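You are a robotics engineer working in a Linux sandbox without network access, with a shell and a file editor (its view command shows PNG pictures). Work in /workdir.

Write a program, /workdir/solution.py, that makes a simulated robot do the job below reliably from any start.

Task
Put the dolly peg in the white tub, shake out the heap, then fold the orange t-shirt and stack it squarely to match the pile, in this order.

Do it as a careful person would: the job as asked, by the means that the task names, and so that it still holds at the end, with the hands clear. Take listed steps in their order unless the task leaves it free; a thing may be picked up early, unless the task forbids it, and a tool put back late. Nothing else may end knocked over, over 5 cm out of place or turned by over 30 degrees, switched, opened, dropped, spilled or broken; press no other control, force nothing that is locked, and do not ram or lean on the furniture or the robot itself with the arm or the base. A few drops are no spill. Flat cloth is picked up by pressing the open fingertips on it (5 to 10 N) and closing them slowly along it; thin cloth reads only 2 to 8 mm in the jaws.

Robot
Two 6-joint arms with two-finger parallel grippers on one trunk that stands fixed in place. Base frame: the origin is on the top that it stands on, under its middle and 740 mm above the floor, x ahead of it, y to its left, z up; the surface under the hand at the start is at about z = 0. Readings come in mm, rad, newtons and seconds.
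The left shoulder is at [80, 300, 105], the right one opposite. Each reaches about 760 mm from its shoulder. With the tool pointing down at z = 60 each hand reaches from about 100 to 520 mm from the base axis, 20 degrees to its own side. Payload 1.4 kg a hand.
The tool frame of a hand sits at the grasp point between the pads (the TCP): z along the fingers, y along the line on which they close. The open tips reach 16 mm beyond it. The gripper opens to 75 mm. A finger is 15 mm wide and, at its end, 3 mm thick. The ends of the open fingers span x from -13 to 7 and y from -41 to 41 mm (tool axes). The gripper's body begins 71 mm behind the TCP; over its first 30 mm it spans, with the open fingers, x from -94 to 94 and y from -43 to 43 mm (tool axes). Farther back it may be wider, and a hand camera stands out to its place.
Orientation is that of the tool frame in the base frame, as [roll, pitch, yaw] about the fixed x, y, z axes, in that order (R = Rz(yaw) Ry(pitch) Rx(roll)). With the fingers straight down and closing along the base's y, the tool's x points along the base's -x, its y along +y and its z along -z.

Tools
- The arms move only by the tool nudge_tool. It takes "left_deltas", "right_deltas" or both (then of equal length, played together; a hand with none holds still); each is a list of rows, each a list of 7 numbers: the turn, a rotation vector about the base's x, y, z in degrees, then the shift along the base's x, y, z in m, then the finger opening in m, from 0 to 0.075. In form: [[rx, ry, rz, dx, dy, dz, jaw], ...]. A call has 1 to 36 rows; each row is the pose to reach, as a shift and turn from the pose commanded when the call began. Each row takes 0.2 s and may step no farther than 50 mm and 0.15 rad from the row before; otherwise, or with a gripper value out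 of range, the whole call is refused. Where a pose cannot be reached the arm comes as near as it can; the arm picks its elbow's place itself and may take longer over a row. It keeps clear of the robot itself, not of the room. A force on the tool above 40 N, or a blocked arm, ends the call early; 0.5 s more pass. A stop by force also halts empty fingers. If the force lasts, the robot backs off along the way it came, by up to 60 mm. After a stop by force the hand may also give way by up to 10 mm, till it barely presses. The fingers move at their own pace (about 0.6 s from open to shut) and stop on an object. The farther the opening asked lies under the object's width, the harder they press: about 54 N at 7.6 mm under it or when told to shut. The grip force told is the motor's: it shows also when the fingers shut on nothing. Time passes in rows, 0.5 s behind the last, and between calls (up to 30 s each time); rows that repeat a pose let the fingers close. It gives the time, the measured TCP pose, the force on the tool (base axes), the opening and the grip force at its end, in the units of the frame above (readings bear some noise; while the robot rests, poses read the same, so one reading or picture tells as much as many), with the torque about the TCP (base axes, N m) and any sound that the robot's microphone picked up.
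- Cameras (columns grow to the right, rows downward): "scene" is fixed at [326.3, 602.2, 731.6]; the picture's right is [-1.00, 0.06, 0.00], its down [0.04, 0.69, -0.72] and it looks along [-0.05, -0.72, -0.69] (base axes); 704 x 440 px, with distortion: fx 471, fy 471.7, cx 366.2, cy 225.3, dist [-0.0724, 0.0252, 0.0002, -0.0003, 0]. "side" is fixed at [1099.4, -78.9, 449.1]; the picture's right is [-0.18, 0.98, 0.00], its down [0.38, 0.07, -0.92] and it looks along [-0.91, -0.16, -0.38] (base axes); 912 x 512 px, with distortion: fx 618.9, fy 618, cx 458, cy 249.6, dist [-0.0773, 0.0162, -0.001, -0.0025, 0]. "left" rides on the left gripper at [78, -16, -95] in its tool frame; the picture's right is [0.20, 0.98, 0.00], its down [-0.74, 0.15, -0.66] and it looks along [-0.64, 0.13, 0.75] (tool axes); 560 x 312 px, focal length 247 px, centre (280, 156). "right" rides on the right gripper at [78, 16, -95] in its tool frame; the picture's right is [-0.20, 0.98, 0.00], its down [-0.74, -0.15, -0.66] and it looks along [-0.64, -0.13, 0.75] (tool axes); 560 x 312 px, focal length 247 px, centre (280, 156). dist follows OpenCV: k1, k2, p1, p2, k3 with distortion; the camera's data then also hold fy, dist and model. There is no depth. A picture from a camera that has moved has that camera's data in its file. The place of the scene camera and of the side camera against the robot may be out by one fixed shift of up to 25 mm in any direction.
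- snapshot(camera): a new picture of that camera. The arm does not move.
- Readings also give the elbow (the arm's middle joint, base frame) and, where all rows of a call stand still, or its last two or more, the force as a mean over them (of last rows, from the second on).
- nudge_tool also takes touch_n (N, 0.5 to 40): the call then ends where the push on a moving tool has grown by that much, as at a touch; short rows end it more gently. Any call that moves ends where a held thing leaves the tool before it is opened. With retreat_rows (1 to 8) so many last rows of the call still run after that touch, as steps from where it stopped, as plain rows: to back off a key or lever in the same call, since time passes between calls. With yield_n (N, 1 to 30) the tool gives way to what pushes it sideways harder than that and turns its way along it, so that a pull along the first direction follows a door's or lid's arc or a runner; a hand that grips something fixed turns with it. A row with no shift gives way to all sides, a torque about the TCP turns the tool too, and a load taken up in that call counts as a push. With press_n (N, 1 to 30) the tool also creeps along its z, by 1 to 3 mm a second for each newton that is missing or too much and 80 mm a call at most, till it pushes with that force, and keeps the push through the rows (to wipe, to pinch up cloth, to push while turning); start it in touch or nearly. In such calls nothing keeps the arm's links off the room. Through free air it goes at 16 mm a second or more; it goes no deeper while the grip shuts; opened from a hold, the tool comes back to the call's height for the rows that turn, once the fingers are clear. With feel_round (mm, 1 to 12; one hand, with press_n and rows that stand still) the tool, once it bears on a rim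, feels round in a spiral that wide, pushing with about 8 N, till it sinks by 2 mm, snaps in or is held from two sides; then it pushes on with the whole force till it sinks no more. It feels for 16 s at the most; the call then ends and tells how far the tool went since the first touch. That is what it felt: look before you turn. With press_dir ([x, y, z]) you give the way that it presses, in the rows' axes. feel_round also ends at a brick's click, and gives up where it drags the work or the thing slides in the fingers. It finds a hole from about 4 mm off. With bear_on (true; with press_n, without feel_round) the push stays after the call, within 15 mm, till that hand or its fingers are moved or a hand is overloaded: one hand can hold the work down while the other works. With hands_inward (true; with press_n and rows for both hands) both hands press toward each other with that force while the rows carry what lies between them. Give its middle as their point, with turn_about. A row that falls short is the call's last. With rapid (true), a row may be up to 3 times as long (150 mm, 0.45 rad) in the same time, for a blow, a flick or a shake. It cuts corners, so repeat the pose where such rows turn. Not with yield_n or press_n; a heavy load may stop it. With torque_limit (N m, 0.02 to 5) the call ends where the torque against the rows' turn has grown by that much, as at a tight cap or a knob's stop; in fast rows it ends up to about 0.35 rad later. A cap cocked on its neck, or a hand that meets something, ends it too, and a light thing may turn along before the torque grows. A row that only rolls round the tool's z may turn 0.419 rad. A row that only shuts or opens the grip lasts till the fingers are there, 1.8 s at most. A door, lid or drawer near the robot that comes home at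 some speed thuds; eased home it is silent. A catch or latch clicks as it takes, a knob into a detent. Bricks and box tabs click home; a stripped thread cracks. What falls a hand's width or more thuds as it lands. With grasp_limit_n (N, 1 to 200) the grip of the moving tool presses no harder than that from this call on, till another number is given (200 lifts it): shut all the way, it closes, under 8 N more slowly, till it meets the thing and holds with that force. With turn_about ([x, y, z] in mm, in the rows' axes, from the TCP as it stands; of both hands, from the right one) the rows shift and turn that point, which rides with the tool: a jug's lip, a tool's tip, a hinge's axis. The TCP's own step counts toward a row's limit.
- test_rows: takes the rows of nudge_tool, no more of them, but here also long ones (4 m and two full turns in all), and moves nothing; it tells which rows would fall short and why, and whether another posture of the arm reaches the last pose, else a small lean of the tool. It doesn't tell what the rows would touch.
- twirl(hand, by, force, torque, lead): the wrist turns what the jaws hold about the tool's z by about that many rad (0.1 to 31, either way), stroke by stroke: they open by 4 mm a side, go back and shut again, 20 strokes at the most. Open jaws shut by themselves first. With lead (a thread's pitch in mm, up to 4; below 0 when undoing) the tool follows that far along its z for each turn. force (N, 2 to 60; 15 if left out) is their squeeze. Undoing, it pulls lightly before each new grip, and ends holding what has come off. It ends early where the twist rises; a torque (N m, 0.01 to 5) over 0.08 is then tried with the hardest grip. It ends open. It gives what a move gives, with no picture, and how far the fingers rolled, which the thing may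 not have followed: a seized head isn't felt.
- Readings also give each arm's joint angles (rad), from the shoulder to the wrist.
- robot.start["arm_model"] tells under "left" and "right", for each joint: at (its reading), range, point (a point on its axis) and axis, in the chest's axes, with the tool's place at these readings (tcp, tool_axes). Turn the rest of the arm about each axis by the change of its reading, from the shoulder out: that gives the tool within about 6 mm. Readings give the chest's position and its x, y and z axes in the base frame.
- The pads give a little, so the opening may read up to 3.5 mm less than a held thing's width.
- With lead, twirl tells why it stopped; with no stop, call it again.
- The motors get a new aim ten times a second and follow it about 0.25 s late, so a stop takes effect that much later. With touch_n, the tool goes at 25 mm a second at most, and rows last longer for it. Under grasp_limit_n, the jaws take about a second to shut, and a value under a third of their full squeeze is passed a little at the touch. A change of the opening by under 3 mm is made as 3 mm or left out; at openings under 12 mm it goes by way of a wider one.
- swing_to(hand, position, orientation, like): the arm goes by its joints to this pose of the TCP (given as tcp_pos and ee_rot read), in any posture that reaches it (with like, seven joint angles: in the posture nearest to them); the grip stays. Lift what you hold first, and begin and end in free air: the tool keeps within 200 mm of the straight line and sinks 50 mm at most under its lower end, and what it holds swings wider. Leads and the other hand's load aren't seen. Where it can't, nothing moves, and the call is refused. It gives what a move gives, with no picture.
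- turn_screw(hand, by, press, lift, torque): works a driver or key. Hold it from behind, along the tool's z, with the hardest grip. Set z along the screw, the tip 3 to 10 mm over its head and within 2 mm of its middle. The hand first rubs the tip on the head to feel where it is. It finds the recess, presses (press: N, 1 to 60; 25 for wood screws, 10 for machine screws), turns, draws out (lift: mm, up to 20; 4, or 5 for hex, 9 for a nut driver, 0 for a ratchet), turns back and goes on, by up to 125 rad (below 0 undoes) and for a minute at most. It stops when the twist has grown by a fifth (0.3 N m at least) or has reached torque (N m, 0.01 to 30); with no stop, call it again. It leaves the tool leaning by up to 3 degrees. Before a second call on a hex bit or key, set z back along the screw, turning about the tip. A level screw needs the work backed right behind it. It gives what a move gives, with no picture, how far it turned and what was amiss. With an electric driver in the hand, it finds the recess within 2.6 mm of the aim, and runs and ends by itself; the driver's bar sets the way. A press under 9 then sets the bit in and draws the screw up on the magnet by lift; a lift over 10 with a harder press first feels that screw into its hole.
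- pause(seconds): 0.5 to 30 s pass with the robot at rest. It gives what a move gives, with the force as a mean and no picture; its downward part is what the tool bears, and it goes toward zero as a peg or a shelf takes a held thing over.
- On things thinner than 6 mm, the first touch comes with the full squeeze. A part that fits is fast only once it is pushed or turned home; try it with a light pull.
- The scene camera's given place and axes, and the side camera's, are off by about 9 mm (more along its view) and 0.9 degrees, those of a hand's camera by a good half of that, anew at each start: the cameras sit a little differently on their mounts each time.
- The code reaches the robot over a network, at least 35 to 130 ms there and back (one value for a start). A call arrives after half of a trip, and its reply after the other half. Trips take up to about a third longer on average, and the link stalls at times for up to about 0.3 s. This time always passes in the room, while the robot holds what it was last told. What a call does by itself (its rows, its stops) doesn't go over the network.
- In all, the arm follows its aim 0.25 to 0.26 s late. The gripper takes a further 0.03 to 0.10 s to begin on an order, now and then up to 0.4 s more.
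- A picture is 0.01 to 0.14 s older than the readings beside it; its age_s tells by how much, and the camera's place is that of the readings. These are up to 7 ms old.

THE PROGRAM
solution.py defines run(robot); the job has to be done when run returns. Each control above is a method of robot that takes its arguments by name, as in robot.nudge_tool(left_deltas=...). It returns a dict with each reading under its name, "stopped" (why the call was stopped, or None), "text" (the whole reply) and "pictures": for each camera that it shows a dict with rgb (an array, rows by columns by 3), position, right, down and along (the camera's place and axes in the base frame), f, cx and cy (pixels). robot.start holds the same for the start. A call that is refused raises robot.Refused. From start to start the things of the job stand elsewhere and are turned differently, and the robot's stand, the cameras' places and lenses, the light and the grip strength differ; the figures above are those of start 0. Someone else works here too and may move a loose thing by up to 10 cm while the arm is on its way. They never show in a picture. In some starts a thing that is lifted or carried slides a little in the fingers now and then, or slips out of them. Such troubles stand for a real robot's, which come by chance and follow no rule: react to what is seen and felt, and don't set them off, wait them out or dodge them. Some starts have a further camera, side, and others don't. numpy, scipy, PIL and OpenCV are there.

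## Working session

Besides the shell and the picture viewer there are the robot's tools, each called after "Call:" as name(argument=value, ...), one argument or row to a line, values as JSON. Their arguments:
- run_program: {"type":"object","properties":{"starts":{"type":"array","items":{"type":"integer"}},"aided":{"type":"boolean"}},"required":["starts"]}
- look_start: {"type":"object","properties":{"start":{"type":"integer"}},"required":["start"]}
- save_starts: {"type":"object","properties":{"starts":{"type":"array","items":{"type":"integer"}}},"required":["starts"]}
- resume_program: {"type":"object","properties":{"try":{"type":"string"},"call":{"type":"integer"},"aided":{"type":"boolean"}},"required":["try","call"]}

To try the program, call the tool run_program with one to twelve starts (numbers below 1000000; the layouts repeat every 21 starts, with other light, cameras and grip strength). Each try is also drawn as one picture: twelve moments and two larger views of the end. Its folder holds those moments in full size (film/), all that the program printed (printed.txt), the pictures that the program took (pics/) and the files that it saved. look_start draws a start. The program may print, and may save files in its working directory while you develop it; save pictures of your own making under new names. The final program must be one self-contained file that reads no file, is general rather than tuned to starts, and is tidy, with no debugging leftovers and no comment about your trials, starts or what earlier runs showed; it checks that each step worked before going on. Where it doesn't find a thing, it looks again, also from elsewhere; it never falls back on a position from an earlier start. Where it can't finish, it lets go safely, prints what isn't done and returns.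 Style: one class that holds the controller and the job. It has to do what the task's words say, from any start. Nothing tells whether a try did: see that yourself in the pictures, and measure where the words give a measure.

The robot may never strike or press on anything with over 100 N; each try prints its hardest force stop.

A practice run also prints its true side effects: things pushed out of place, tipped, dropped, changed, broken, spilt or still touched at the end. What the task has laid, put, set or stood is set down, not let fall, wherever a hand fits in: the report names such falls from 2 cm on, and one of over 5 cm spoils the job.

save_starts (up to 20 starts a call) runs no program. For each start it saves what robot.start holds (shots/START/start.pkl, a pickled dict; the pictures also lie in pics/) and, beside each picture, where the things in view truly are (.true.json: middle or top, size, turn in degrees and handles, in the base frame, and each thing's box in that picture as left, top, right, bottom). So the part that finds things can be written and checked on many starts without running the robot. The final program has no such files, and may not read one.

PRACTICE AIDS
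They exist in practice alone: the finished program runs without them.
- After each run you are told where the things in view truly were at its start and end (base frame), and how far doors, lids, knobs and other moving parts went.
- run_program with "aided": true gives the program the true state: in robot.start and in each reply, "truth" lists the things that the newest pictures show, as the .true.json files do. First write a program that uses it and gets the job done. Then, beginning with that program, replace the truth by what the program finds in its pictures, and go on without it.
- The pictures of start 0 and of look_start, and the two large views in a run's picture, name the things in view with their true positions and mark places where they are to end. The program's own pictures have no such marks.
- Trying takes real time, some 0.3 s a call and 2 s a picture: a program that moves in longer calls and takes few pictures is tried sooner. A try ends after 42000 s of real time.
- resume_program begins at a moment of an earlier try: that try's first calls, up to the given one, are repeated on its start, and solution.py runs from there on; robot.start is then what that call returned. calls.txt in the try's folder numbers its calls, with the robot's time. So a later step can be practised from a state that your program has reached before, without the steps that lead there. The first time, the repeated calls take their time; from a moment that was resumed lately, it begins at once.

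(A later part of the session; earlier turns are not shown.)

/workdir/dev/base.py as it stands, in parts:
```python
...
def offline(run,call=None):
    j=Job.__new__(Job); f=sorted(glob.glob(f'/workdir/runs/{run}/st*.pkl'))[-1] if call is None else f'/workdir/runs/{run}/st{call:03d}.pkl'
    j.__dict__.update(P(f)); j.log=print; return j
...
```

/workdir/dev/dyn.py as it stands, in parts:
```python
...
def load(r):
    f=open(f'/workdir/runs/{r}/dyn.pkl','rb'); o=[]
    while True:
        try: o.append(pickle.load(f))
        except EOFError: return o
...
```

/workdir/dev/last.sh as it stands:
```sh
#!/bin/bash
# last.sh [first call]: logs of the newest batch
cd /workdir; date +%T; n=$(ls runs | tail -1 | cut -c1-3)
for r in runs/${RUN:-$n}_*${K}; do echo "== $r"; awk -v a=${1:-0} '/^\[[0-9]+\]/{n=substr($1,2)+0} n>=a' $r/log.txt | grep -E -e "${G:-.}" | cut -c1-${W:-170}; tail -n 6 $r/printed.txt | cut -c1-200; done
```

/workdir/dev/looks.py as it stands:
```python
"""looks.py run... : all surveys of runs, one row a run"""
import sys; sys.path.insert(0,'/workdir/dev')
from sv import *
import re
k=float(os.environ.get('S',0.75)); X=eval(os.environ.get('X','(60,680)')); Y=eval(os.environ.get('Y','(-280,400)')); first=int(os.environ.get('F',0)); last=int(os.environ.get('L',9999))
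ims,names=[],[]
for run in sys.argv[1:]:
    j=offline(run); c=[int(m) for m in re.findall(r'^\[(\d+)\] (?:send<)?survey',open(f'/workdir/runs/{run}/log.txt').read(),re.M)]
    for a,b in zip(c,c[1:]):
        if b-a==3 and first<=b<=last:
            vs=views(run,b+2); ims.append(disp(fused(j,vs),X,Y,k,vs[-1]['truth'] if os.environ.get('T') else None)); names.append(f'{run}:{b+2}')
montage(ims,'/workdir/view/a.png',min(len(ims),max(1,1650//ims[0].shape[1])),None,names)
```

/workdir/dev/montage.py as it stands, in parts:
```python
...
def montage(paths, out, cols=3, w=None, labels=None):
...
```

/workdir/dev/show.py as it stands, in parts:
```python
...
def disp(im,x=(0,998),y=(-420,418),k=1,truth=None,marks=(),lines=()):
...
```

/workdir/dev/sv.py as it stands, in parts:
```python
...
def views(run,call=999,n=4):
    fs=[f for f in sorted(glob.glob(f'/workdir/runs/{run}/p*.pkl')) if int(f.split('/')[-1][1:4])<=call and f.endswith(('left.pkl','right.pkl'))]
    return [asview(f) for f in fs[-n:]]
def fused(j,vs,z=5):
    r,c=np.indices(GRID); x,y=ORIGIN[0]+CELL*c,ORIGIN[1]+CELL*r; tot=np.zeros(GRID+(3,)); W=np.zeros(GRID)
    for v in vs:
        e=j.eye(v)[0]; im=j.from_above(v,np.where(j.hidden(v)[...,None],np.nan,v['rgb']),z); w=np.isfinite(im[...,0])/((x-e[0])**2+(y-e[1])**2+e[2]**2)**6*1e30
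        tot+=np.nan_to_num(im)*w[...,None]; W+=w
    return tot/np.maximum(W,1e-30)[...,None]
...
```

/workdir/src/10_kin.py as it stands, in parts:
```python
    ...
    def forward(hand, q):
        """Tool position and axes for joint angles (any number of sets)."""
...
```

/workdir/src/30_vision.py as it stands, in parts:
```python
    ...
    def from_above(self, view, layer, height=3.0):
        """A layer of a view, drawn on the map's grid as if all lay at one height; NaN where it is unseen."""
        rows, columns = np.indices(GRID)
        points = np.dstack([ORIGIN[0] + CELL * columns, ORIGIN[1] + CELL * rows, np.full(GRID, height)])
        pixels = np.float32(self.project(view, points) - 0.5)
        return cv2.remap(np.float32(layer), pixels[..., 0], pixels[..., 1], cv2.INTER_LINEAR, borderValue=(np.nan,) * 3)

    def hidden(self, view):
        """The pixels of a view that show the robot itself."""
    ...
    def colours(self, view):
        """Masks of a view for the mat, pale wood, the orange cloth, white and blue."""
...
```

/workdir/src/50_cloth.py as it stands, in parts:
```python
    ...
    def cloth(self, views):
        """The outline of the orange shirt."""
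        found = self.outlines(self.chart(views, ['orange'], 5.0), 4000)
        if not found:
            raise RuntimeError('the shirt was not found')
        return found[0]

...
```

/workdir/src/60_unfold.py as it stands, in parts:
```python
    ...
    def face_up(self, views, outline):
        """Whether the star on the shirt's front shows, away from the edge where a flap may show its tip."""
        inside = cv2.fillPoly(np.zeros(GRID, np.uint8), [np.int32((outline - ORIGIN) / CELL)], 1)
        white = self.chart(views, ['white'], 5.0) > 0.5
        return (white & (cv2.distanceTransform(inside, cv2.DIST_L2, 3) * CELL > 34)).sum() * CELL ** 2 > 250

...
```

```bash
cd /workdir; F=70 python3 dev/looks.py 026_start{0,1,2,5,7,9,11,17}; G="LOOK|MISHAP|>" W=200 dev/last.sh 1 | grep -v "^[0-9]* the"; grep -E "^\[1(0[5-9]|1[0-9]|2[0-1])\]|refind" runs/026_start2/log.txt | cut -c1-150 | tail -18
```

```text
03:01:40
== runs/026_start0
LOOK hem None up False
LOOK hem ['(506,176)', '(482,-142)'] up False
== runs/026_start1
LOOK hem None up False
LOOK hem ['(466,202)', '(526,-104)'] up False
MISHAP the cloth is not in the fingers
LOOK hem ['(210,-124)', '(158,178)'] up False
== runs/026_start11
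LOOK hem None up False
LOOK hem ['(498,186)', '(490,-130)'] up False
== runs/026_start17
LOOK hem None up False
LOOK hem ['(496,182)', '(480,-130)'] up False
== runs/026_start2
LOOK hem None up False
LOOK hem ['(506,160)', '(478,-160)'] up False
MISHAP the cloth is not in the fingers
LOOK hem ['(506,160)', '(480,-156)'] up False
MISHAP the cloth is not where it was seen
LOOK hem ['(504,162)', '(478,-156)'] up False
MISHAP the cloth is not where it was seen
== runs/026_start5
LOOK hem None up False
     > stopped in row 4 (left hand): the held thing left the tool; the commanded pose is now the measured one
LOOK hem ['(520,164)', '(514,-146)'] up False
MISHAP the cloth is not in the fingers
LOOK hem ['(522,164)', '(512,-144)'] up False
MISHAP the cloth is not where it was seen
LOOK hem None up False
     > stopped in row 4 (right hand): the held thing left the tool; the commanded pose is now the measured one
== runs/026_start7
LOOK hem None up False
LOOK hem ['(452,220)', '(480,-90)'] up False
== runs/026_start9
LOOK hem None up False
     > stopped in row 2 (left hand): the held thing left the tool; the commanded pose is now the measured one
LOOK hem None up False
LOOK hem ['(480,-98)', '(206,-158)'] up False
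MISHAP the cloth is not where it was seen
LOOK hem ['(478,-98)', '(208,-160)'] up False
MISHAP the cloth is not where it was seen
    refind left (358,-134) (-21,-8)
    refind right (284,-178) (8,4)
[105] release<shake_out t=126/725  |l (218,277,24) e(2,-10,4) F(-1,-1,6) w=44.5 |r (210,-248,21) e(-6,9,1) F(-2,0,6) w=45.1
[106] release<shake_out t=127/735  |l (216,281,76) e(1,-6,1) F(0,-1,-2) w=44.8 |r (215,-251,77) e(-1,5,1) F(-1,-1,-3) w=45.4
[107] rise<survey t=128/735  |l (218,286,174) e(3,-1,4) F(-2,1,-2) w=44.8 |r (219,-256,172) e(4,0,2) F(-1,-1,-2) w=45.4
[108] survey t=132/738  |l (338,248,361) e(3,2,0) F(0,-2,-3) w=0.0 |r (337,-115,336) e(3,1,-2) F(-4,2,-3) w=0.0
[111] survey t=134/740  |l (385,230,309) e(0,0,-2) F(-3,-1,-4) w=0.0 |r (343,-215,308) e(5,-2,2) F(0,0,-1) w=0.0
[114] take_crosswise<spread t=136/743  |r (230,-367,339) e(-3,6,3) F(0,2,-4) w=0.0
[115] pinch<take_crosswise t=139/746  |l (453,-149,74) e(-2,-11,5) F(-5,6,-2) w=75.0
    refind left (478,-160) (22,-21)
[117] pinch<take_crosswise t=141/747  |l (477,-161,49) e(1,-2,1) F(-6,6,-2) w=35.8
[118] touch_down<pinch t=142/749  |l (478,-163,33) e(2,-5,28) F(4,-4,8) w=35.8
[119] press<pinch t=143/750  |l (478,-163,32) e(2,-4,33) F(3,-2,10) w=35.8
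[120] pinch<take_crosswise t=146/752  |l (479,-165,32) e(3,-6,33) F(-3,3,5) w=0.0
[121] pinch<take_crosswise t=147/753  |l (476,-161,63) e(0,-2,25) F(-6,7,-1) w=0.0
    refind left (480,-156) (0,0)
    refind left (478,-156) (0,0)
```

View /workdir/view/a.png

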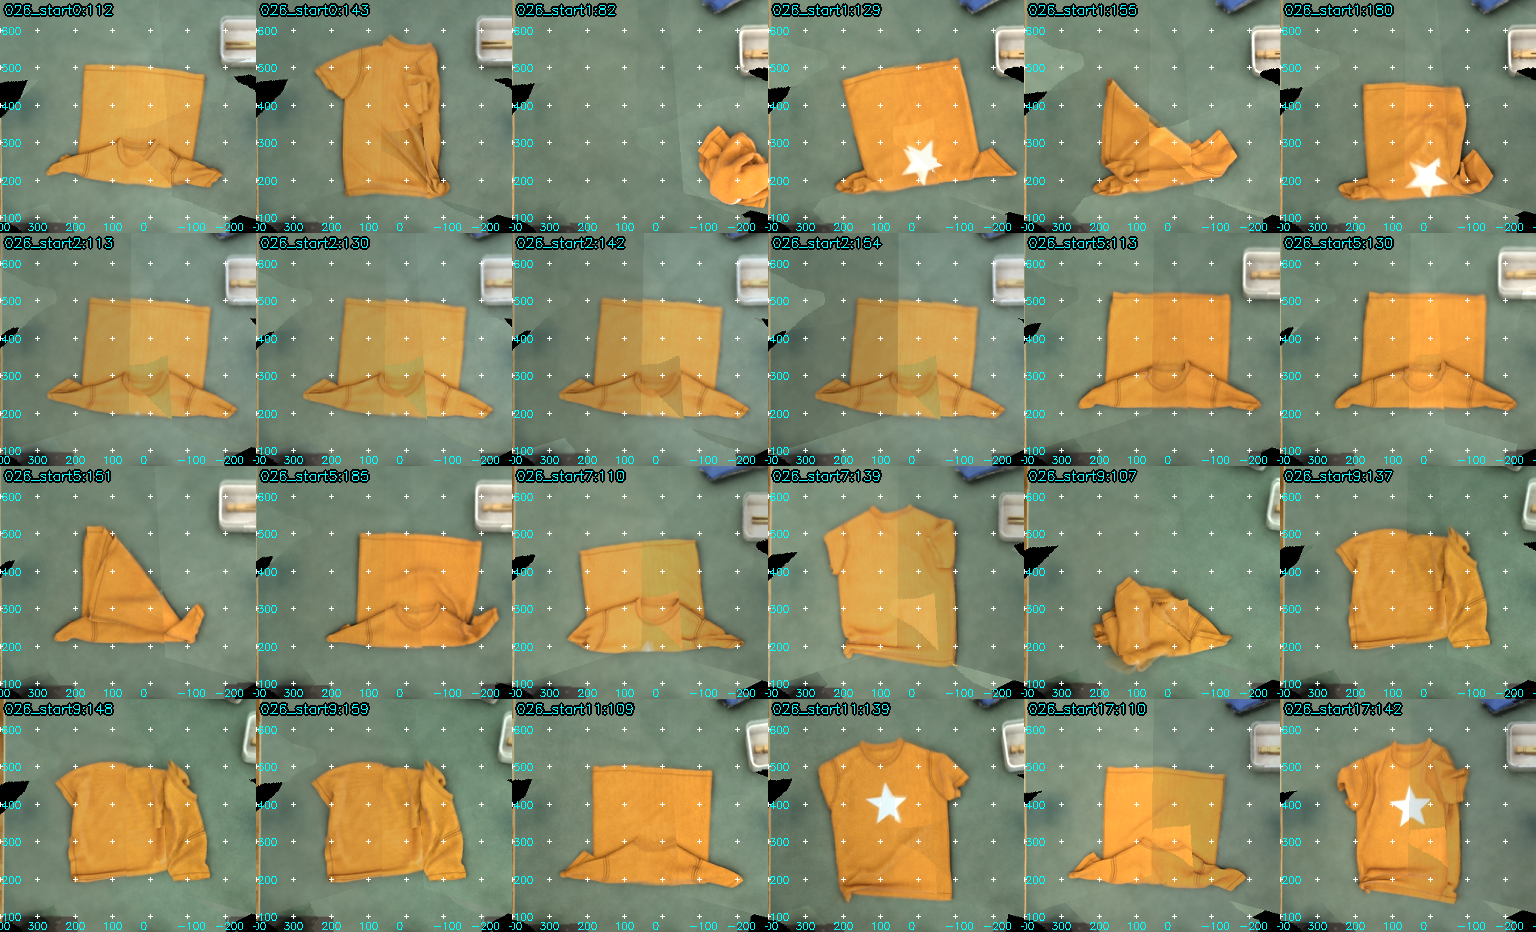

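```bash
cd /workdir; cat > dev/touch.py <<'E'
import sys; sys.path.insert(0,'/workdir/dev')
from base import *
import re
def touches(pattern):
    rows=[]
    for r in sorted(glob.glob(pattern)):
        log=open(r+'/log.txt').read(); ns=set(int(n) for n in re.findall(r'^\[(\d+)\] press',log,re.M))
        j=offline(r.split('/')[-1]); f=open(r+'/dyn.pkl','rb')
        while True:
            try: n,d=pickle.load(f)
            except EOFError: break
            if n in ns:
                for h in d: rows.append((r.split('/')[-1],n,h,d[h][1],j.error[h],d[h][0],d[h][2]))
    return rows
if __name__=='__main__':
    import collections; T=collections.defaultdict(list)
    for r,n,h,q,e,c,F in touches('/workdir/runs/02[56]_*'):
        p,a=Job.forward(h,q+e[:6]); t=p+TIP*a[:,2]; D=np.linalg.norm(t[:2]-[60,300*SIDE[h]])
        if n>85: T[(r.split('start')[1],h[0])].append((round(D),round(t[2]),round(np.degrees(np.arccos(-a[2,2])))))
    for k,v in sorted(T.items()): print(k,' '.join(f'{a}:{b}'+(f'({c})' if c>22 else '') for a,b,c in sorted(v)))
E
python3 dev/touch.py; python3 - <<'E'
import sys; sys.path.insert(0,'/workdir/dev')
from sv import *
j=offline('026_start1'); vs=views('026_start1',129)
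for v in vs:
    im=j.from_above(v,v['rgb'],5); print(v['hand'],im[(20+420)//2,245//2],im[(20+420)//2,400//2],im[(300+420)//2,400//2],j.balance[v['hand']], j.from_above(v,j.colours(v)['white'],5)[220,122], j.from_above(v,j.hidden(v),5)[220,122])
print(j.face_up(vs,j.cloth(vs)))
E
```

```text
('0', 'l') 132:6 155:6 372:4 415:23(48) 438:0 608:12(34)
('0', 'r') 160:5 199:5 345:5 445:6 579:12 658:12(46)
('1', 'l') 135:1 140:1 141:1 169:2 343:-2 430:-1 538:4 605:4(33)
('1', 'r') 172:3 173:2 197:4 233:5 255:7 469:5 566:7(28) 662:20(54)
('11', 'l') 607:8(34)
('11', 'r') 639:6(43)
('12', 'l') 342:7 422:4
('12', 'r') 429:3 536:10(44)
('17', 'l') 118:2 127:2 130:1 139:2 597:9(31)
('17', 'r') 165:-2 170:-3 217:-3 220:-3 634:3(42)
('2', 'l') 380:22(29) 388:10 634:20(40)
('2', 'r') 452:6 565:12
('4', 'l') 397:3
('4', 'r') 486:5
('5', 'l') 167:5 169:4 346:8 375:5 387:18(30) 578:12(44) 637:11(40) 638:11(41)
('5', 'r') 260:7 263:9 350:7 440:6 575:9(27) 583:12
('7', 'l') 347:6 362:13(30) 421:3 523:8 545:5 566:7(25)
('7', 'r') 247:-2 343:4(40) 414:-3 562:-1(30) 565:3 657:6(47)
('9', 'l') 356:4
('9', 'r') 237:3
left [244.84 182.07 102.83] [252.66 178.18  73.95] [98.8  95.61 89.56] [0.99 0.99 0.94] 0.0 0.0
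right [274.4  255.57 232.53] [242.65 158.01  64.26] [111.79 129.5  111.7 ] [1.18 1.15 1.06] 0.59375 0.0
left [nan nan nan] [nan nan nan] [109.92 130.75 111.23] [0.99 0.99 0.94] nan nan
right [nan nan nan] [nan nan nan] [nan nan nan] [1.18 1.15 1.06] nan nan
False
```

```bash
cd /workdir; python3 - <<'E'
import sys; sys.path.insert(0,'/workdir/dev')
from sv import *
ims=[];names=[]
for r,c in (('0',143),('7',139),('11',139),('17',142)):
    j=offline('026_start'+r); vs=views('026_start'+r,c); ims.append(disp(fused(j,vs),(120,620),(-160,300),1.7,vs[-1]['truth'])); names.append(r)
for r in ('0','7','11','17'):
    f=sorted(glob.glob(f'runs/026_start{r}/p*scene.png'))[-1]; im=cv2.imread(f); ims.append(cv2.resize(im[:,150:620],(392,367))); names.append(f[-14:])
j=offline('026_start1')
for v in views('026_start1',129): ims.append(cv2.resize(np.uint8(np.clip(v['rgb'],0,255))[...,::-1],(392,218))); names.append(v['hand'])
montage(ims,'view/a.png',4,None,names)
E
grep -E "^\[1(1[3-9]|[23][0-9])\]|refind" runs/026_start0/log.txt | tail -23| cut -c1-150 
```

```text
    refind left (482,-142) (7,-18)
[116] pinch<take_crosswise t=141/780  |l (467,-140,55) e(2,-1,6) F(-5,5,0) w=35.7
[117] touch_down<pinch t=143/787  |l (467,-140,26) e(1,-2,21) F(3,-4,8) w=35.7
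[118] press<pinch t=144/792  |l (467,-140,26) e(1,-1,29) F(2,-2,10) w=35.7
[119] pinch<take_crosswise t=146/808  |l (465,-145,25) e(-1,-6,28) F(0,-1,6) w=1.4
[120] pinch<take_crosswise t=147/815  |l (469,-148,74) e(4,-10,35) F(-6,5,0) w=1.4
[121] take_crosswise<spread t=150/839  |l (270,172,42) e(-4,3,-3) F(3,-2,0) w=1.4
[122] pinch<take_crosswise t=154/871  |r (481,154,71) e(1,-1,4) F(1,1,2) w=75.1
    refind right (506,176) (13,6)
[124] pinch<take_crosswise t=155/884  |r (494,165,56) e(0,4,9) F(-6,-6,-1) w=36.4
[125] touch_down<pinch t=157/896  |r (495,165,25) e(1,5,21) F(1,1,3) w=36.4
[126] press<pinch t=158/904  |r (501,173,23) e(7,13,34) F(2,3,6) w=36.4
[127] pinch<take_crosswise t=160/921  |r (503,173,23) e(9,13,34) F(2,2,5) w=2.4
[128] pinch<take_crosswise t=161/929  |r (493,162,30) e(-1,2,-7) F(0,-1,-2) w=2.4
[129] hang<spread t=165/960  |l (318,185,459) e(-1,-4,-4) F(-1,-1,-4) w=1.4 |r (314,-83,467) e(-8,-2,5) F(0,-1,-2) w=2.4
[130] stretch<hang t=166/966  |l (318,195,461) e(-1,-7,-1) F(1,-3,2) w=1.4 |r (318,-89,459) e(-3,6,-3) F(2,4,3) w=2.4
[131] stretch<hang t=167/971  |l (313,204,463) e(-6,-11,1) F(0,-6,0) w=1.4 |r (319,-95,459) e(-3,12,-3) F(2,5,5) w=2.4
[132] shake<hang t=169/991  |l (319,204,459) e(1,-10,-3) F(-1,-4,-6) w=1.4 |r (323,-96,461) e(2,12,-1) F(-3,3,-6) w=2.4
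[134] spread t=176/1036  |l (179,199,26) e(6,-11,3) F(3,-1,3) w=1.4 |r (190,-79,33) e(17,20,10) F(5,3,6) w=2.4
[135] release<spread t=187/1117  |l (180,206,23) e(7,-4,0) F(1,0,0) w=45.6 |r (180,-92,27) e(7,7,3) F(1,0,2) w=45.6
[136] release<spread t=188/1123  |l (178,207,79) e(4,-2,0) F(1,1,-2) w=45.6 |r (179,-96,80) e(6,3,2) F(1,-1,-2) w=45.6
[137] rise<survey t=189/1125  |l (173,209,172) e(0,0,2) F(0,2,-2) w=45.6 |r (176,-98,173) e(3,1,3) F(1,0,-2) w=45.6
[138] survey t=193/1127  |l (338,247,359) e(3,1,-2) F(-2,-3,-3) w=0.0 |r (332,-117,336) e(-2,-1,-2) F(-2,2,-2) w=0.0
```

View /workdir/view/a.png

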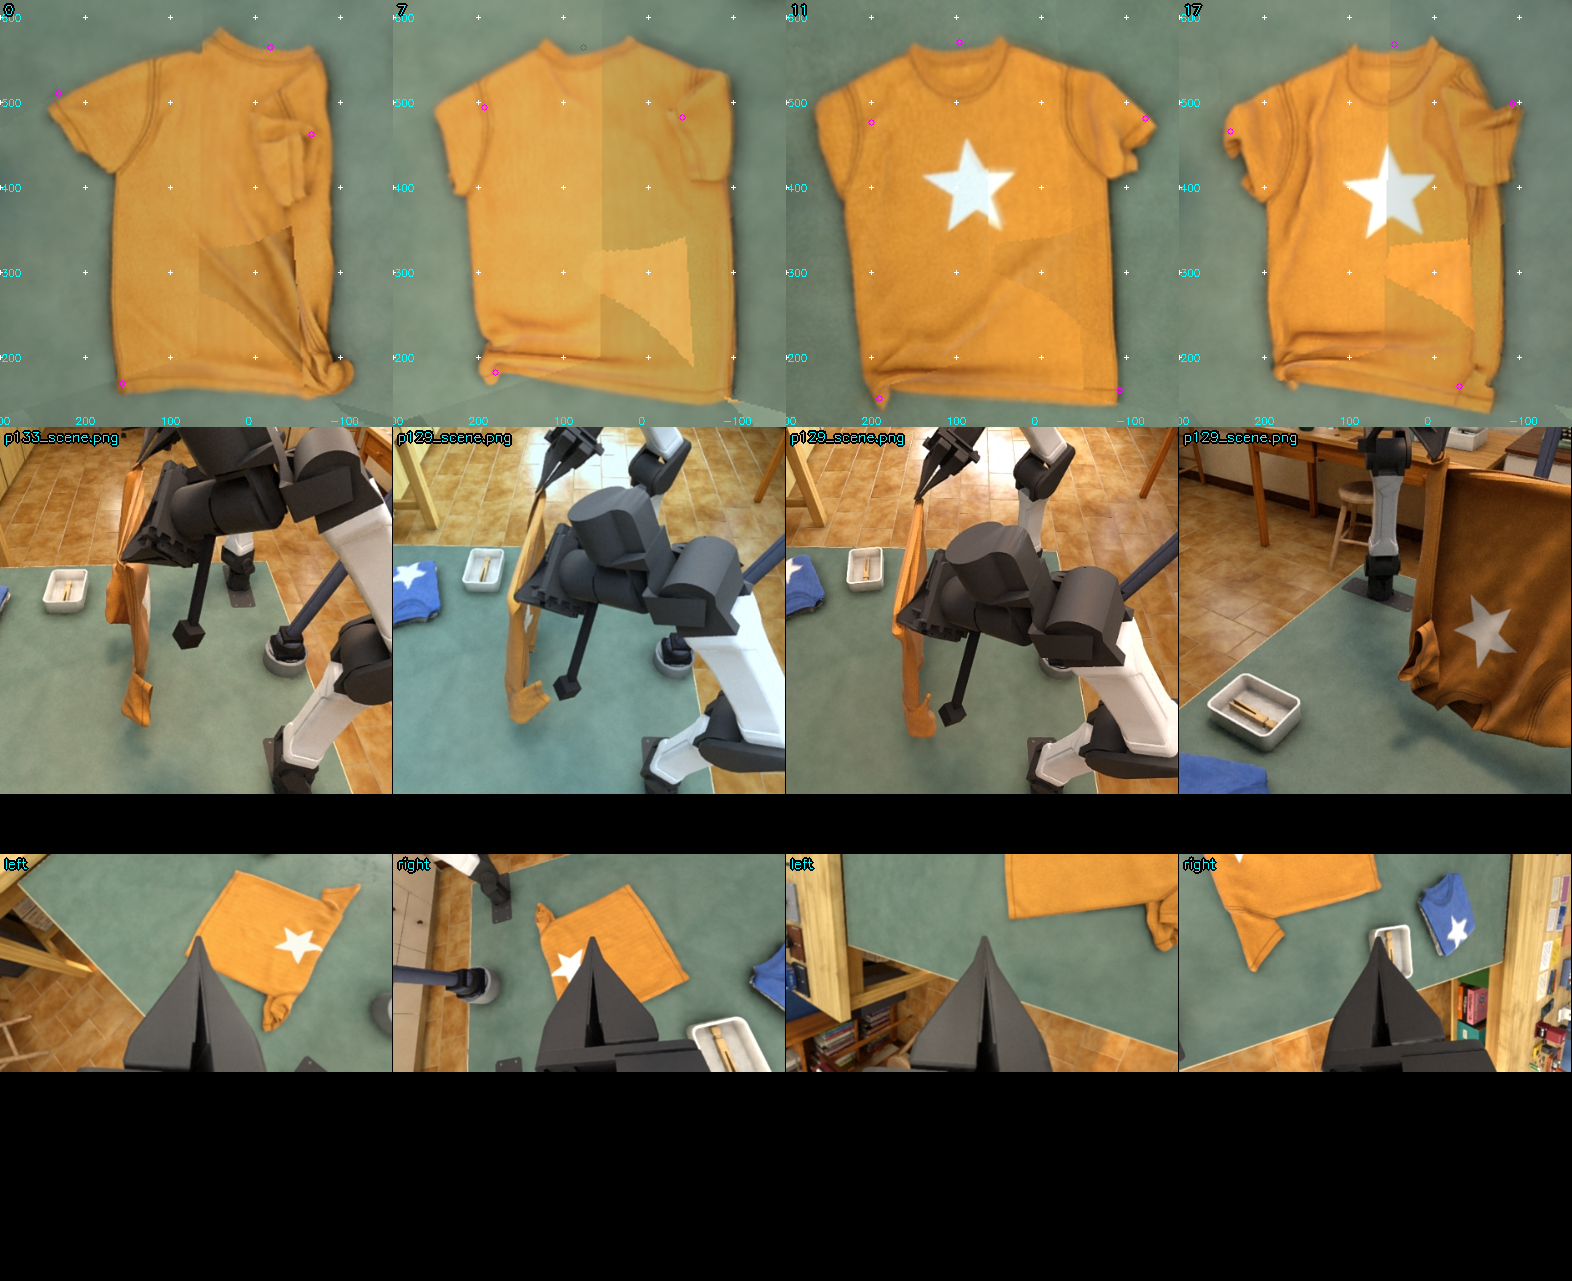

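```bash
cd /workdir; wc -l src/*.py; cat src/00_head.py src/10_kin.py src/20_motion.py
```

```text
   75 src/00_head.py
  130 src/10_kin.py
  127 src/20_motion.py
  215 src/30_vision.py
   80 src/40_peg.py
  125 src/50_cloth.py
  138 src/60_unfold.py
   71 src/70_fold.py
  961 total
"""Peg into the tub, then shake out, fold and stack the t-shirt. Units are mm and rad."""
import re

import cv2
import numpy as np
from scipy.ndimage import map_coordinates
from scipy.optimize import least_squares
from scipy.spatial.transform import Rotation

PI = np.pi
UP = np.array([0.0, 0.0, 1.0])
HANDS = ('left', 'right')
SIDE = {'left': 1, 'right': -1}

# Arm geometry.
BASE_X, BASE_Y, SHOULDER_R, SHOULDER_Z = 60.0, 300.0, 20.0, 105.0
UPPER_ARM, FOREARM, BEND, WRIST, HAND, HAND_OFFSET = 264.0, 252.3, 0.2402, 74.4, 165.9, 44.0
LOW = np.array([-2.583, -1.535, 0.035, -1.535, 0.035, -2.059])
HIGH = np.array([3.019, 2.059, 3.054, 1.535, 3.106, 2.059])
FRICTION = np.radians([0.35, 0.85, 1.0, 1.5, 0.95, 0.8])
STIFFNESS = np.array([80, 80, 80, 10, 10, 10]) * 1000.0
TIP, CLEAR = 16.0, 40.0
BODY = np.array([[94, y, z] for y in (-30, 30) for z in (-107, -83)]
                + [[x, y, -71] for x in (-94, 20) for y in (-43, 43)]
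                + [[-94, y, -240] for y in (-35, 35)], float)
# Balls (x, y, z, radius) that fill the gripper, the wrist, the forearm and the upper arm, each in its own axes.
BALLS = [np.array(part, float) for part in (
    [[-4, 0, -7, 18], [-30, 0, -48, 24], [-44, 32, -84, 18], [-44, -36, -84, 18], [-88, 0, -82, 24],
     [-44, 0, -132, 28], [117, -24, -110, 19], [60, -14, -126, 10], [15, -10, -145, 10]],
    [[0, 0, 0, 30], [-45, 0, 0, 28], [-87, 0, -5, 32], [0, 0, -72, 40]],
    [[0, 0, -67, 34], [0, 0, -130, 37], [0, 0, -185, 38], [10, 0, -250, 58]],
    [[0, 0, 170, 45], [0, 0, 90, 45], [0, 0, 0, 55]])]
RADII = np.concatenate(BALLS)[:, 3]
# The same with the room that the hand and the wrist need from their own upper arm.
PADDED = RADII[:13] + np.where(np.arange(13) == 6, 2, 22)
MAST = np.array([[-5.0, 0, 35, 60], [-20, 0, 130, 45]])

# Hand cameras.
FOCAL, CENTRE = 247.0, np.array([280.0, 156.0])
APEX = np.array([6.0, 0.0, TIP])
MAT = np.array([112.0, 131.0, 113.0])

# Postures from which a hand's camera overlooks the table; both arms share those for calibration.
SURVEY = [{'left': [-0.39, -0.36, 1.64, 1.32, 0.69, 1.92], 'right': [0.08, -0.07, 1.52, 1.4, 0.57, 1.9]},
          {'left': [-0.16, -0.04, 1.35, 1.37, 1.04, 1.36], 'right': [-0.13, -0.2, 1.51, 1.38, 1.03, 1.35]}]
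PARK = [-0.4, -0.5, 1.4, 1.45, 1.57, 0.0]
CALIBRATION = [[0.29, 0.10, 1.45, 1.40, 1.71, -0.67], [0.89, -0.49, 2.14, 1.16, 2.60, -1.70],
               [0.55, 0.55, 0.90, 1.24, 2.34, -1.84], [0.27, -0.15, 1.72, 1.32, 1.22, 0.49],
               [-0.17, -0.26, 1.86, 1.39, 1.25, 1.66], [-0.41, -0.31, 2.01, 1.28, 0.51, 1.82]]

# The table top: roughly its right, left and near edges, and the grid of its map.
TABLE = np.array([-415.0, 398.0, -55.0])
CELL, ORIGIN, GRID = 2.0, np.array([0.0, -420.0]), (420, 500)
# The line (y) along which the shirt is laid out.
MIDDLE = 55.0


class Mishap(RuntimeError):
    """A step went wrong in a way that a new look and a new try may mend."""


class Job:
    """The controller of the two arms and the job that they do."""

    def __init__(self, robot):
        self.robot, self.state = robot, robot.start
        self.error = {h: np.zeros(12) for h in HANDS}
        self.table = np.append(TABLE, 0.0)
        self.command = {h: self.reading(h) for h in HANDS}
        self.goal = {h: self.reading(h) for h in HANDS}
        self.lead = {h: np.zeros(6) for h in HANDS}
        self.jaw = {h: 75.0 for h in HANDS}
        self.adrift = set()
        self.fingers, self.balance = {}, {h: np.ones(3) for h in HANDS}
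        self.blocks, self.done = {}, []

    # ---- Kinematics ----

    @staticmethod
    def forward(hand, q):
        """Tool position and axes for joint angles (any number of sets)."""
        s, q = SIDE[hand], np.asarray(q, float)
        yaw, fore, lean = -s * q[..., 0], q[..., 1] + q[..., 2] - BEND, q[..., 1:4].sum(-1)
        r = SHOULDER_R + UPPER_ARM * np.sin(q[..., 1]) + FOREARM * np.sin(fore) + WRIST * np.sin(lean)
        z = SHOULDER_Z + UPPER_ARM * np.cos(q[..., 1]) + FOREARM * np.cos(fore) + WRIST * np.cos(lean)
        axes = Job.euler('ZYX', yaw, lean, s * (PI / 2 - q[..., 4])) @ Job.euler('ZYX', -s * q[..., 5], 0, 0)
        wrist = np.stack([BASE_X + r * np.cos(yaw), s * BASE_Y + r * np.sin(yaw), z], -1)
        return wrist + axes @ [HAND_OFFSET, 0, HAND], axes

    @staticmethod
    def inverse(hand, point, axes):
        """Joint angles for tool poses, and how far each stays from the limits."""
        s = SIDE[hand]
        w = point - axes @ [HAND_OFFSET, 0, HAND] - [BASE_X, s * BASE_Y, SHOULDER_Z]
        yaw = np.arctan2(w[..., 1], w[..., 0])
        cos, sin = np.cos(yaw)[..., None], np.sin(yaw)[..., None]
        ahead = cos * axes[..., 0, :] + sin * axes[..., 1, :]
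        across = cos * axes[..., 1, :] - sin * axes[..., 0, :]
        lean = (np.arctan2(ahead[..., 2], axes[..., 2, 2]) + PI / 4) % (2 * PI) - PI / 4
        r = np.hypot(w[..., 0], w[..., 1]) - SHOULDER_R - WRIST * np.sin(lean)
        z = w[..., 2] - WRIST * np.cos(lean)
        stretch = (r * r + z * z - UPPER_ARM ** 2 - FOREARM ** 2) / (2 * UPPER_ARM * FOREARM)
        elbow = np.arccos(np.clip(stretch, -1, 1))
        shoulder = np.arctan2(r, z) - np.arctan2(FOREARM * np.sin(elbow), UPPER_ARM + FOREARM * np.cos(elbow))
        q = np.stack([-s * yaw, shoulder, elbow + BEND, lean - shoulder - elbow - BEND,
                      PI / 2 + s * np.arcsin(np.clip(across[..., 2], -1, 1)),
                      -s * np.arctan2(across[..., 0], across[..., 1])], -1)
        bent = np.where(stretch > 1, 10 * (1 - stretch), elbow) - 0.2
        return q, np.minimum(np.minimum(q - LOW, HIGH - q).min(-1), bent)

    @staticmethod
    def euler(order, *angles):
        angles = np.stack(np.broadcast_arrays(*angles), -1)
        return Rotation.from_euler(order, angles.reshape(-1, 3)).as_matrix().reshape(angles.shape + (3,))

    @staticmethod
    def tool(heading, pitch=0.0, roll=0.0):
        """Fingers down with the camera toward heading; pitch points them away from the camera."""
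        return Job.euler('ZYX', heading + PI, PI - pitch, roll)

    @staticmethod
    def unit(angle):
        return np.array([np.cos(angle), np.sin(angle)])

    @staticmethod
    def heading(vector):
        return np.arctan2(vector[1], vector[0])

    @staticmethod
    def wrap(angle):
        return (angle + PI) % (2 * PI) - PI

    def balls(self, hand, q):
        """Centres of the balls that fill an arm."""
        s, q = SIDE[hand], np.asarray(q, float)
        point, axes = self.forward(hand, q)
        links = [self.euler('ZYX', -s * q[..., 0], lean, 0)
                 for lean in (q[..., 1:4].sum(-1), q[..., 1] + q[..., 2] - BEND, q[..., 1])]
        wrist = point - axes @ [HAND_OFFSET, 0, HAND]
        fourth = wrist - WRIST * links[0][..., 2]
        shoulder = fourth - FOREARM * links[1][..., 2] - UPPER_ARM * links[2][..., 2]
        return np.concatenate([origin[..., None, :] + (part[:, :3] * [1, s, 1]) @ np.swapaxes(frame, -1, -2)
                               for part, origin, frame in zip(BALLS, (point, wrist, fourth, shoulder), (axes, *links))], -2)

    @staticmethod
    def gap(first, second, first_radii=RADII, second_radii=RADII):
        apart = np.linalg.norm(first[..., :, None, :] - second[..., None, :, :], axis=-1)
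        return (apart - first_radii[:, None] - second_radii).min((-1, -2))

    def headroom(self, balls, radii):
        """The least distance of sets of balls from the things that stand on the table."""
        least = np.full(balls.shape[:-2], 100.0)
        for block in self.blocks.values():
            inside = (balls - np.append(block['centre'], 0)) @ self.euler('ZYX', block['along'], 0, 0)
            beyond = abs(inside) - [block['length'] / 2, block['width'] / 2, block['height']]
            apart = np.linalg.norm(np.maximum(beyond, 0), axis=-1) + np.minimum(beyond.max(-1), 0)
            least = np.minimum(least, (apart - radii).min(-1))
        return least

    def crowding(self, q):
        """By how much postures come too near to the robot itself and to the things on the table."""
        balls = {h: self.balls(h, q[h]) for h in q}
        short = sum(np.maximum(-self.gap(b[..., :13, :], b[..., -3:, :], PADDED, RADII[-3:]), 0)
                    + np.maximum(-self.gap(b[..., :13, :], MAST[:, :3], RADII[:13], MAST[:, 3]), 0)
                    + np.maximum(12 - self.headroom(b[..., 1:13, :], RADII[1:13]), 0) for b in balls.values())
        both = [balls[h] if h in q else self.balls(h, self.goal[h]) for h in HANDS]
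        return short + np.maximum(CLEAR - self.gap(*both), 0)

    def postures(self, points, wanted, near=None, level=False, floor=10.0, ahead=0.0):
        """Joint angles that bring hands to points, clear of each other, with tools nearest to the wanted axes.

        With near, they keep close to those angles; with level, the two fingertips of a hand are equally high;
        with ahead, the points lie that far beyond the grasp points.
        """
        rng = np.random.default_rng(0)

        def rate(hand, axes):
            point = points[hand] - ahead * axes[..., 2]
            q, margin = self.inverse(hand, point, axes)
            cost = ((axes - wanted[hand]) ** 2).sum((1, 2)) + 100 * np.maximum(0.12 - margin, 0)
            cost += 0.3 * np.maximum(floor - (point[:, 2:] + axes[:, 2] @ BODY.T).min(1), 0)
            cost += 150 * level * axes[:, 2, 1] ** 2
            return q, cost if near is None else cost + 0.2 * ((q - near[hand]) ** 2).sum(1)

        best = {}
        for hand in points:
            tries = np.concatenate([wanted[hand][None], Rotation.random(3000, random_state=1).as_matrix()])
            best[hand] = tries[np.argsort(rate(hand, tries)[1])[:4]]
        for spread in (0.35, 0.25, 0.15, 0.1, 0.05, 0.03, 0.015):
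            tries, q, cost = {}, {}, 0
            for hand in points:
                turns = rng.normal(0, spread, (4, 150, 3)) * (rng.random((4, 150, 1)) < 0.75)
                turns[:, 0] = 0
                tries[hand] = Rotation.from_rotvec(turns.reshape(-1, 3)).as_matrix() @ np.repeat(best[hand], 150, 0)
                q[hand], own = rate(hand, tries[hand])
                cost = cost + own
            order = np.argsort(cost + 0.06 * self.crowding(q))
            best = {h: tries[h][order[:4]] for h in points}
        for hand in points:
            if self.inverse(hand, points[hand] - ahead * best[hand][0][:, 2], best[hand][0])[1] < 0:
                raise Mishap(f'the {hand} hand does not reach {np.round(points[hand])}')
        return {h: q[h][order[0]] for h in points}

    def posture(self, hand, point, wanted, **options):
        return self.postures({hand: np.asarray(point, float)}, {hand: wanted}, **options)[hand]

    # ---- Motion ----

    def reading(self, hand):
        return np.delete(np.array(self.state[hand + '_joint angles'], float), 2)

    def joints(self, hand):
        return self.reading(hand) + self.error[hand][:6]

    def place(self, hand):
        """Where the tool is."""
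        return self.forward(hand, self.joints(hand))[0]

    def aim(self, hand):
        """The pose that the tool was last sent to."""
        return self.forward(hand, self.goal[hand])

    def width(self, hand):
        return self.state[hand + '_grip_width']

    def send(self, commands, jaws, **options):
        """Plays rows of joint commands and openings; goes on after a row that falls only a little short."""
        rows, rapid = {}, False
        for hand, q in commands.items():
            points, axes = self.forward(hand, np.vstack([self.command[hand], q]))
            turns = Rotation.from_matrix(axes @ axes[0].T)
            steps = np.linalg.norm(np.diff(points, axis=0), axis=1)
            rapid |= bool(steps.max() > 49.5 or (turns[1:] * turns[:-1].inv()).magnitude().max() > 0.148)
            rows[hand + '_deltas'] = np.c_[turns[1:].as_rotvec(degrees=True), (points[1:] - points[0]) / 1000,
                                           np.asarray(jaws[hand]) / 1000].round(7).tolist()
        self.state = self.robot.nudge_tool(**rows, **options, rapid=rapid)
        text, count = self.state['text'], len(q)
        ended = re.search(r'(?:stopped in|as the arm can:) row (\d+)', text)
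        played = min(int(ended[1]), count) if ended else count
        for hand, q in commands.items():
            self.command[hand], self.jaw[hand] = q[played - 1], jaws[hand][played - 1]
        if not ended and not self.state['stopped']:
            return
        self.adrift.update(commands)
        short = np.array(re.findall(r'short by ([\d.]+) mm and ([\d.]+) rad', text), float)
        if self.state['stopped'] or not len(short) or (short > [12, 0.12]).any():
            for hand in commands:
                if self.state['stopped']:
                    self.command[hand] = self.reading(hand)
                self.goal[hand], self.lead[hand] = self.command[hand] + self.error[hand][:6], np.zeros(6)
            raise Mishap('a move was cut short')
        if played < count:
            self.send({h: q[played:] for h, q in commands.items()}, {h: j[played:] for h, j in jaws.items()}, **options)

    def move(self, ways, jaws=None, step=30.0, hold=0, rows=1):
        """Leads the hands together through their postures, commanding ahead of the joints' friction."""
        paths = {h: [self.goal[h]] for h in ways}
        for leg in zip(*(np.reshape(way, (-1, 6)) for way in ways.values())):
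            count = rows
            for hand, q in zip(ways, leg):
                points, axes = self.forward(hand, np.linspace(paths[hand][-1], q, 9))
                turn = Rotation.from_matrix(axes[1:] @ axes[:-1].transpose(0, 2, 1)).magnitude().max()
                shift = np.linalg.norm(np.diff(points, axis=0), axis=1).max()
                count = max(count, int(np.ceil(8 * shift / step)), int(np.ceil(8 * turn / min(0.1 + step / 400, 0.33))))
            for hand, q in zip(ways, leg):
                paths[hand] += list(np.linspace(paths[hand][-1], q, count + 1)[1:])
        commands, openings = {}, {}
        for hand, path in paths.items():
            jaw = (jaws or {}).get(hand, self.jaw[hand])
            openings[hand] = [*np.linspace(self.jaw[hand], jaw, len(path))[1:], *[jaw] * hold]
            commands[hand] = []
            for q in path[1:] + path[-1:] * hold:
                self.lead[hand] = np.clip(self.lead[hand] + 3 * (q - self.goal[hand]), -FRICTION, FRICTION)
                self.goal[hand] = q
                commands[hand].append(self.joint_command(hand))
        for first in range(0, len(commands[hand]), 36):
            part = slice(first, first + 36)
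            self.send({h: commands[h][part] for h in ways}, {h: openings[h][part] for h in ways})

    def joint_command(self, hand):
        q = self.goal[hand] - self.error[hand][:6] + self.lead[hand]
        return np.clip(q, LOW + [0, 0, BEND + 0.05, 0, 0, 0] + 0.01, HIGH - 0.01)

    def settle(self, hands, within=3.0):
        """Takes out what friction has left of the way to the goal."""
        hands = [h for h in hands if np.linalg.norm(self.place(h) - self.aim(h)[0]) > within]
        for hand in hands:
            miss, pull = self.goal[hand] - self.joints(hand), self.command[hand] - self.reading(hand)
            ahead = np.sign(miss) * np.clip(pull * np.sign(miss), FRICTION, 2 * FRICTION)
            self.lead[hand] = np.where(abs(miss) < 0.003, pull - miss, ahead)
        if hands:
            self.send({h: [self.joint_command(h)] for h in hands}, {h: [self.jaw[h]] for h in hands})

    def shifted(self, shifts, postures=None):
        """Postures (the last goals, unless others are given) with the tools moved by shifts."""
        postures, points, axes, moved = postures or self.goal, {}, {}, {}
        for hand, shift in shifts.items():
            point, axes[hand] = self.forward(hand, postures[hand])
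            points[hand] = point + shift
            moved[hand], margin = self.inverse(hand, points[hand], axes[hand])
            if margin < 0.05:
                del moved[hand]
        if len(moved) == len(shifts) and (self.crowding(moved) < 8 or max(s[2] for s in shifts.values()) < 0):
            return moved
        return self.postures(points, axes, near=postures)

    def touch_down(self, postures, depth):
        """Goes to postures and from there gently down by a depth."""
        ways = {}
        for hand, q in postures.items():
            point, axes = self.forward(hand, q)
            ways[hand] = [q, *self.inverse(hand, point - np.outer([0.4, 0.7, 1], depth * UP), axes)[0]]
        self.move(ways, step=22, hold=1)

    def set_jaws(self, jaws):
        self.send({h: [self.command[h]] for h in jaws}, {h: [jaw] for h, jaw in jaws.items()})

    def rise(self, hands, height=170.0):
        """Lifts hands straight up to a height."""
        low = {h: (height - self.aim(h)[0][2]) * UP for h in hands if self.aim(h)[0][2] < height - 5}
        if low:
            self.move(self.shifted(low), step=60)

    def regain(self, hand):
        """Sets the command anew after a move that was cut short, since rows count from the command."""
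        point, axes = self.forward(hand, self.command[hand])
        try:
            self.state = self.robot.swing_to(hand=hand, position=point.tolist(),
                                             orientation=Rotation.from_matrix(axes).as_euler('xyz').tolist())
            self.adrift.discard(hand)
        except self.robot.Refused:
            pass
```

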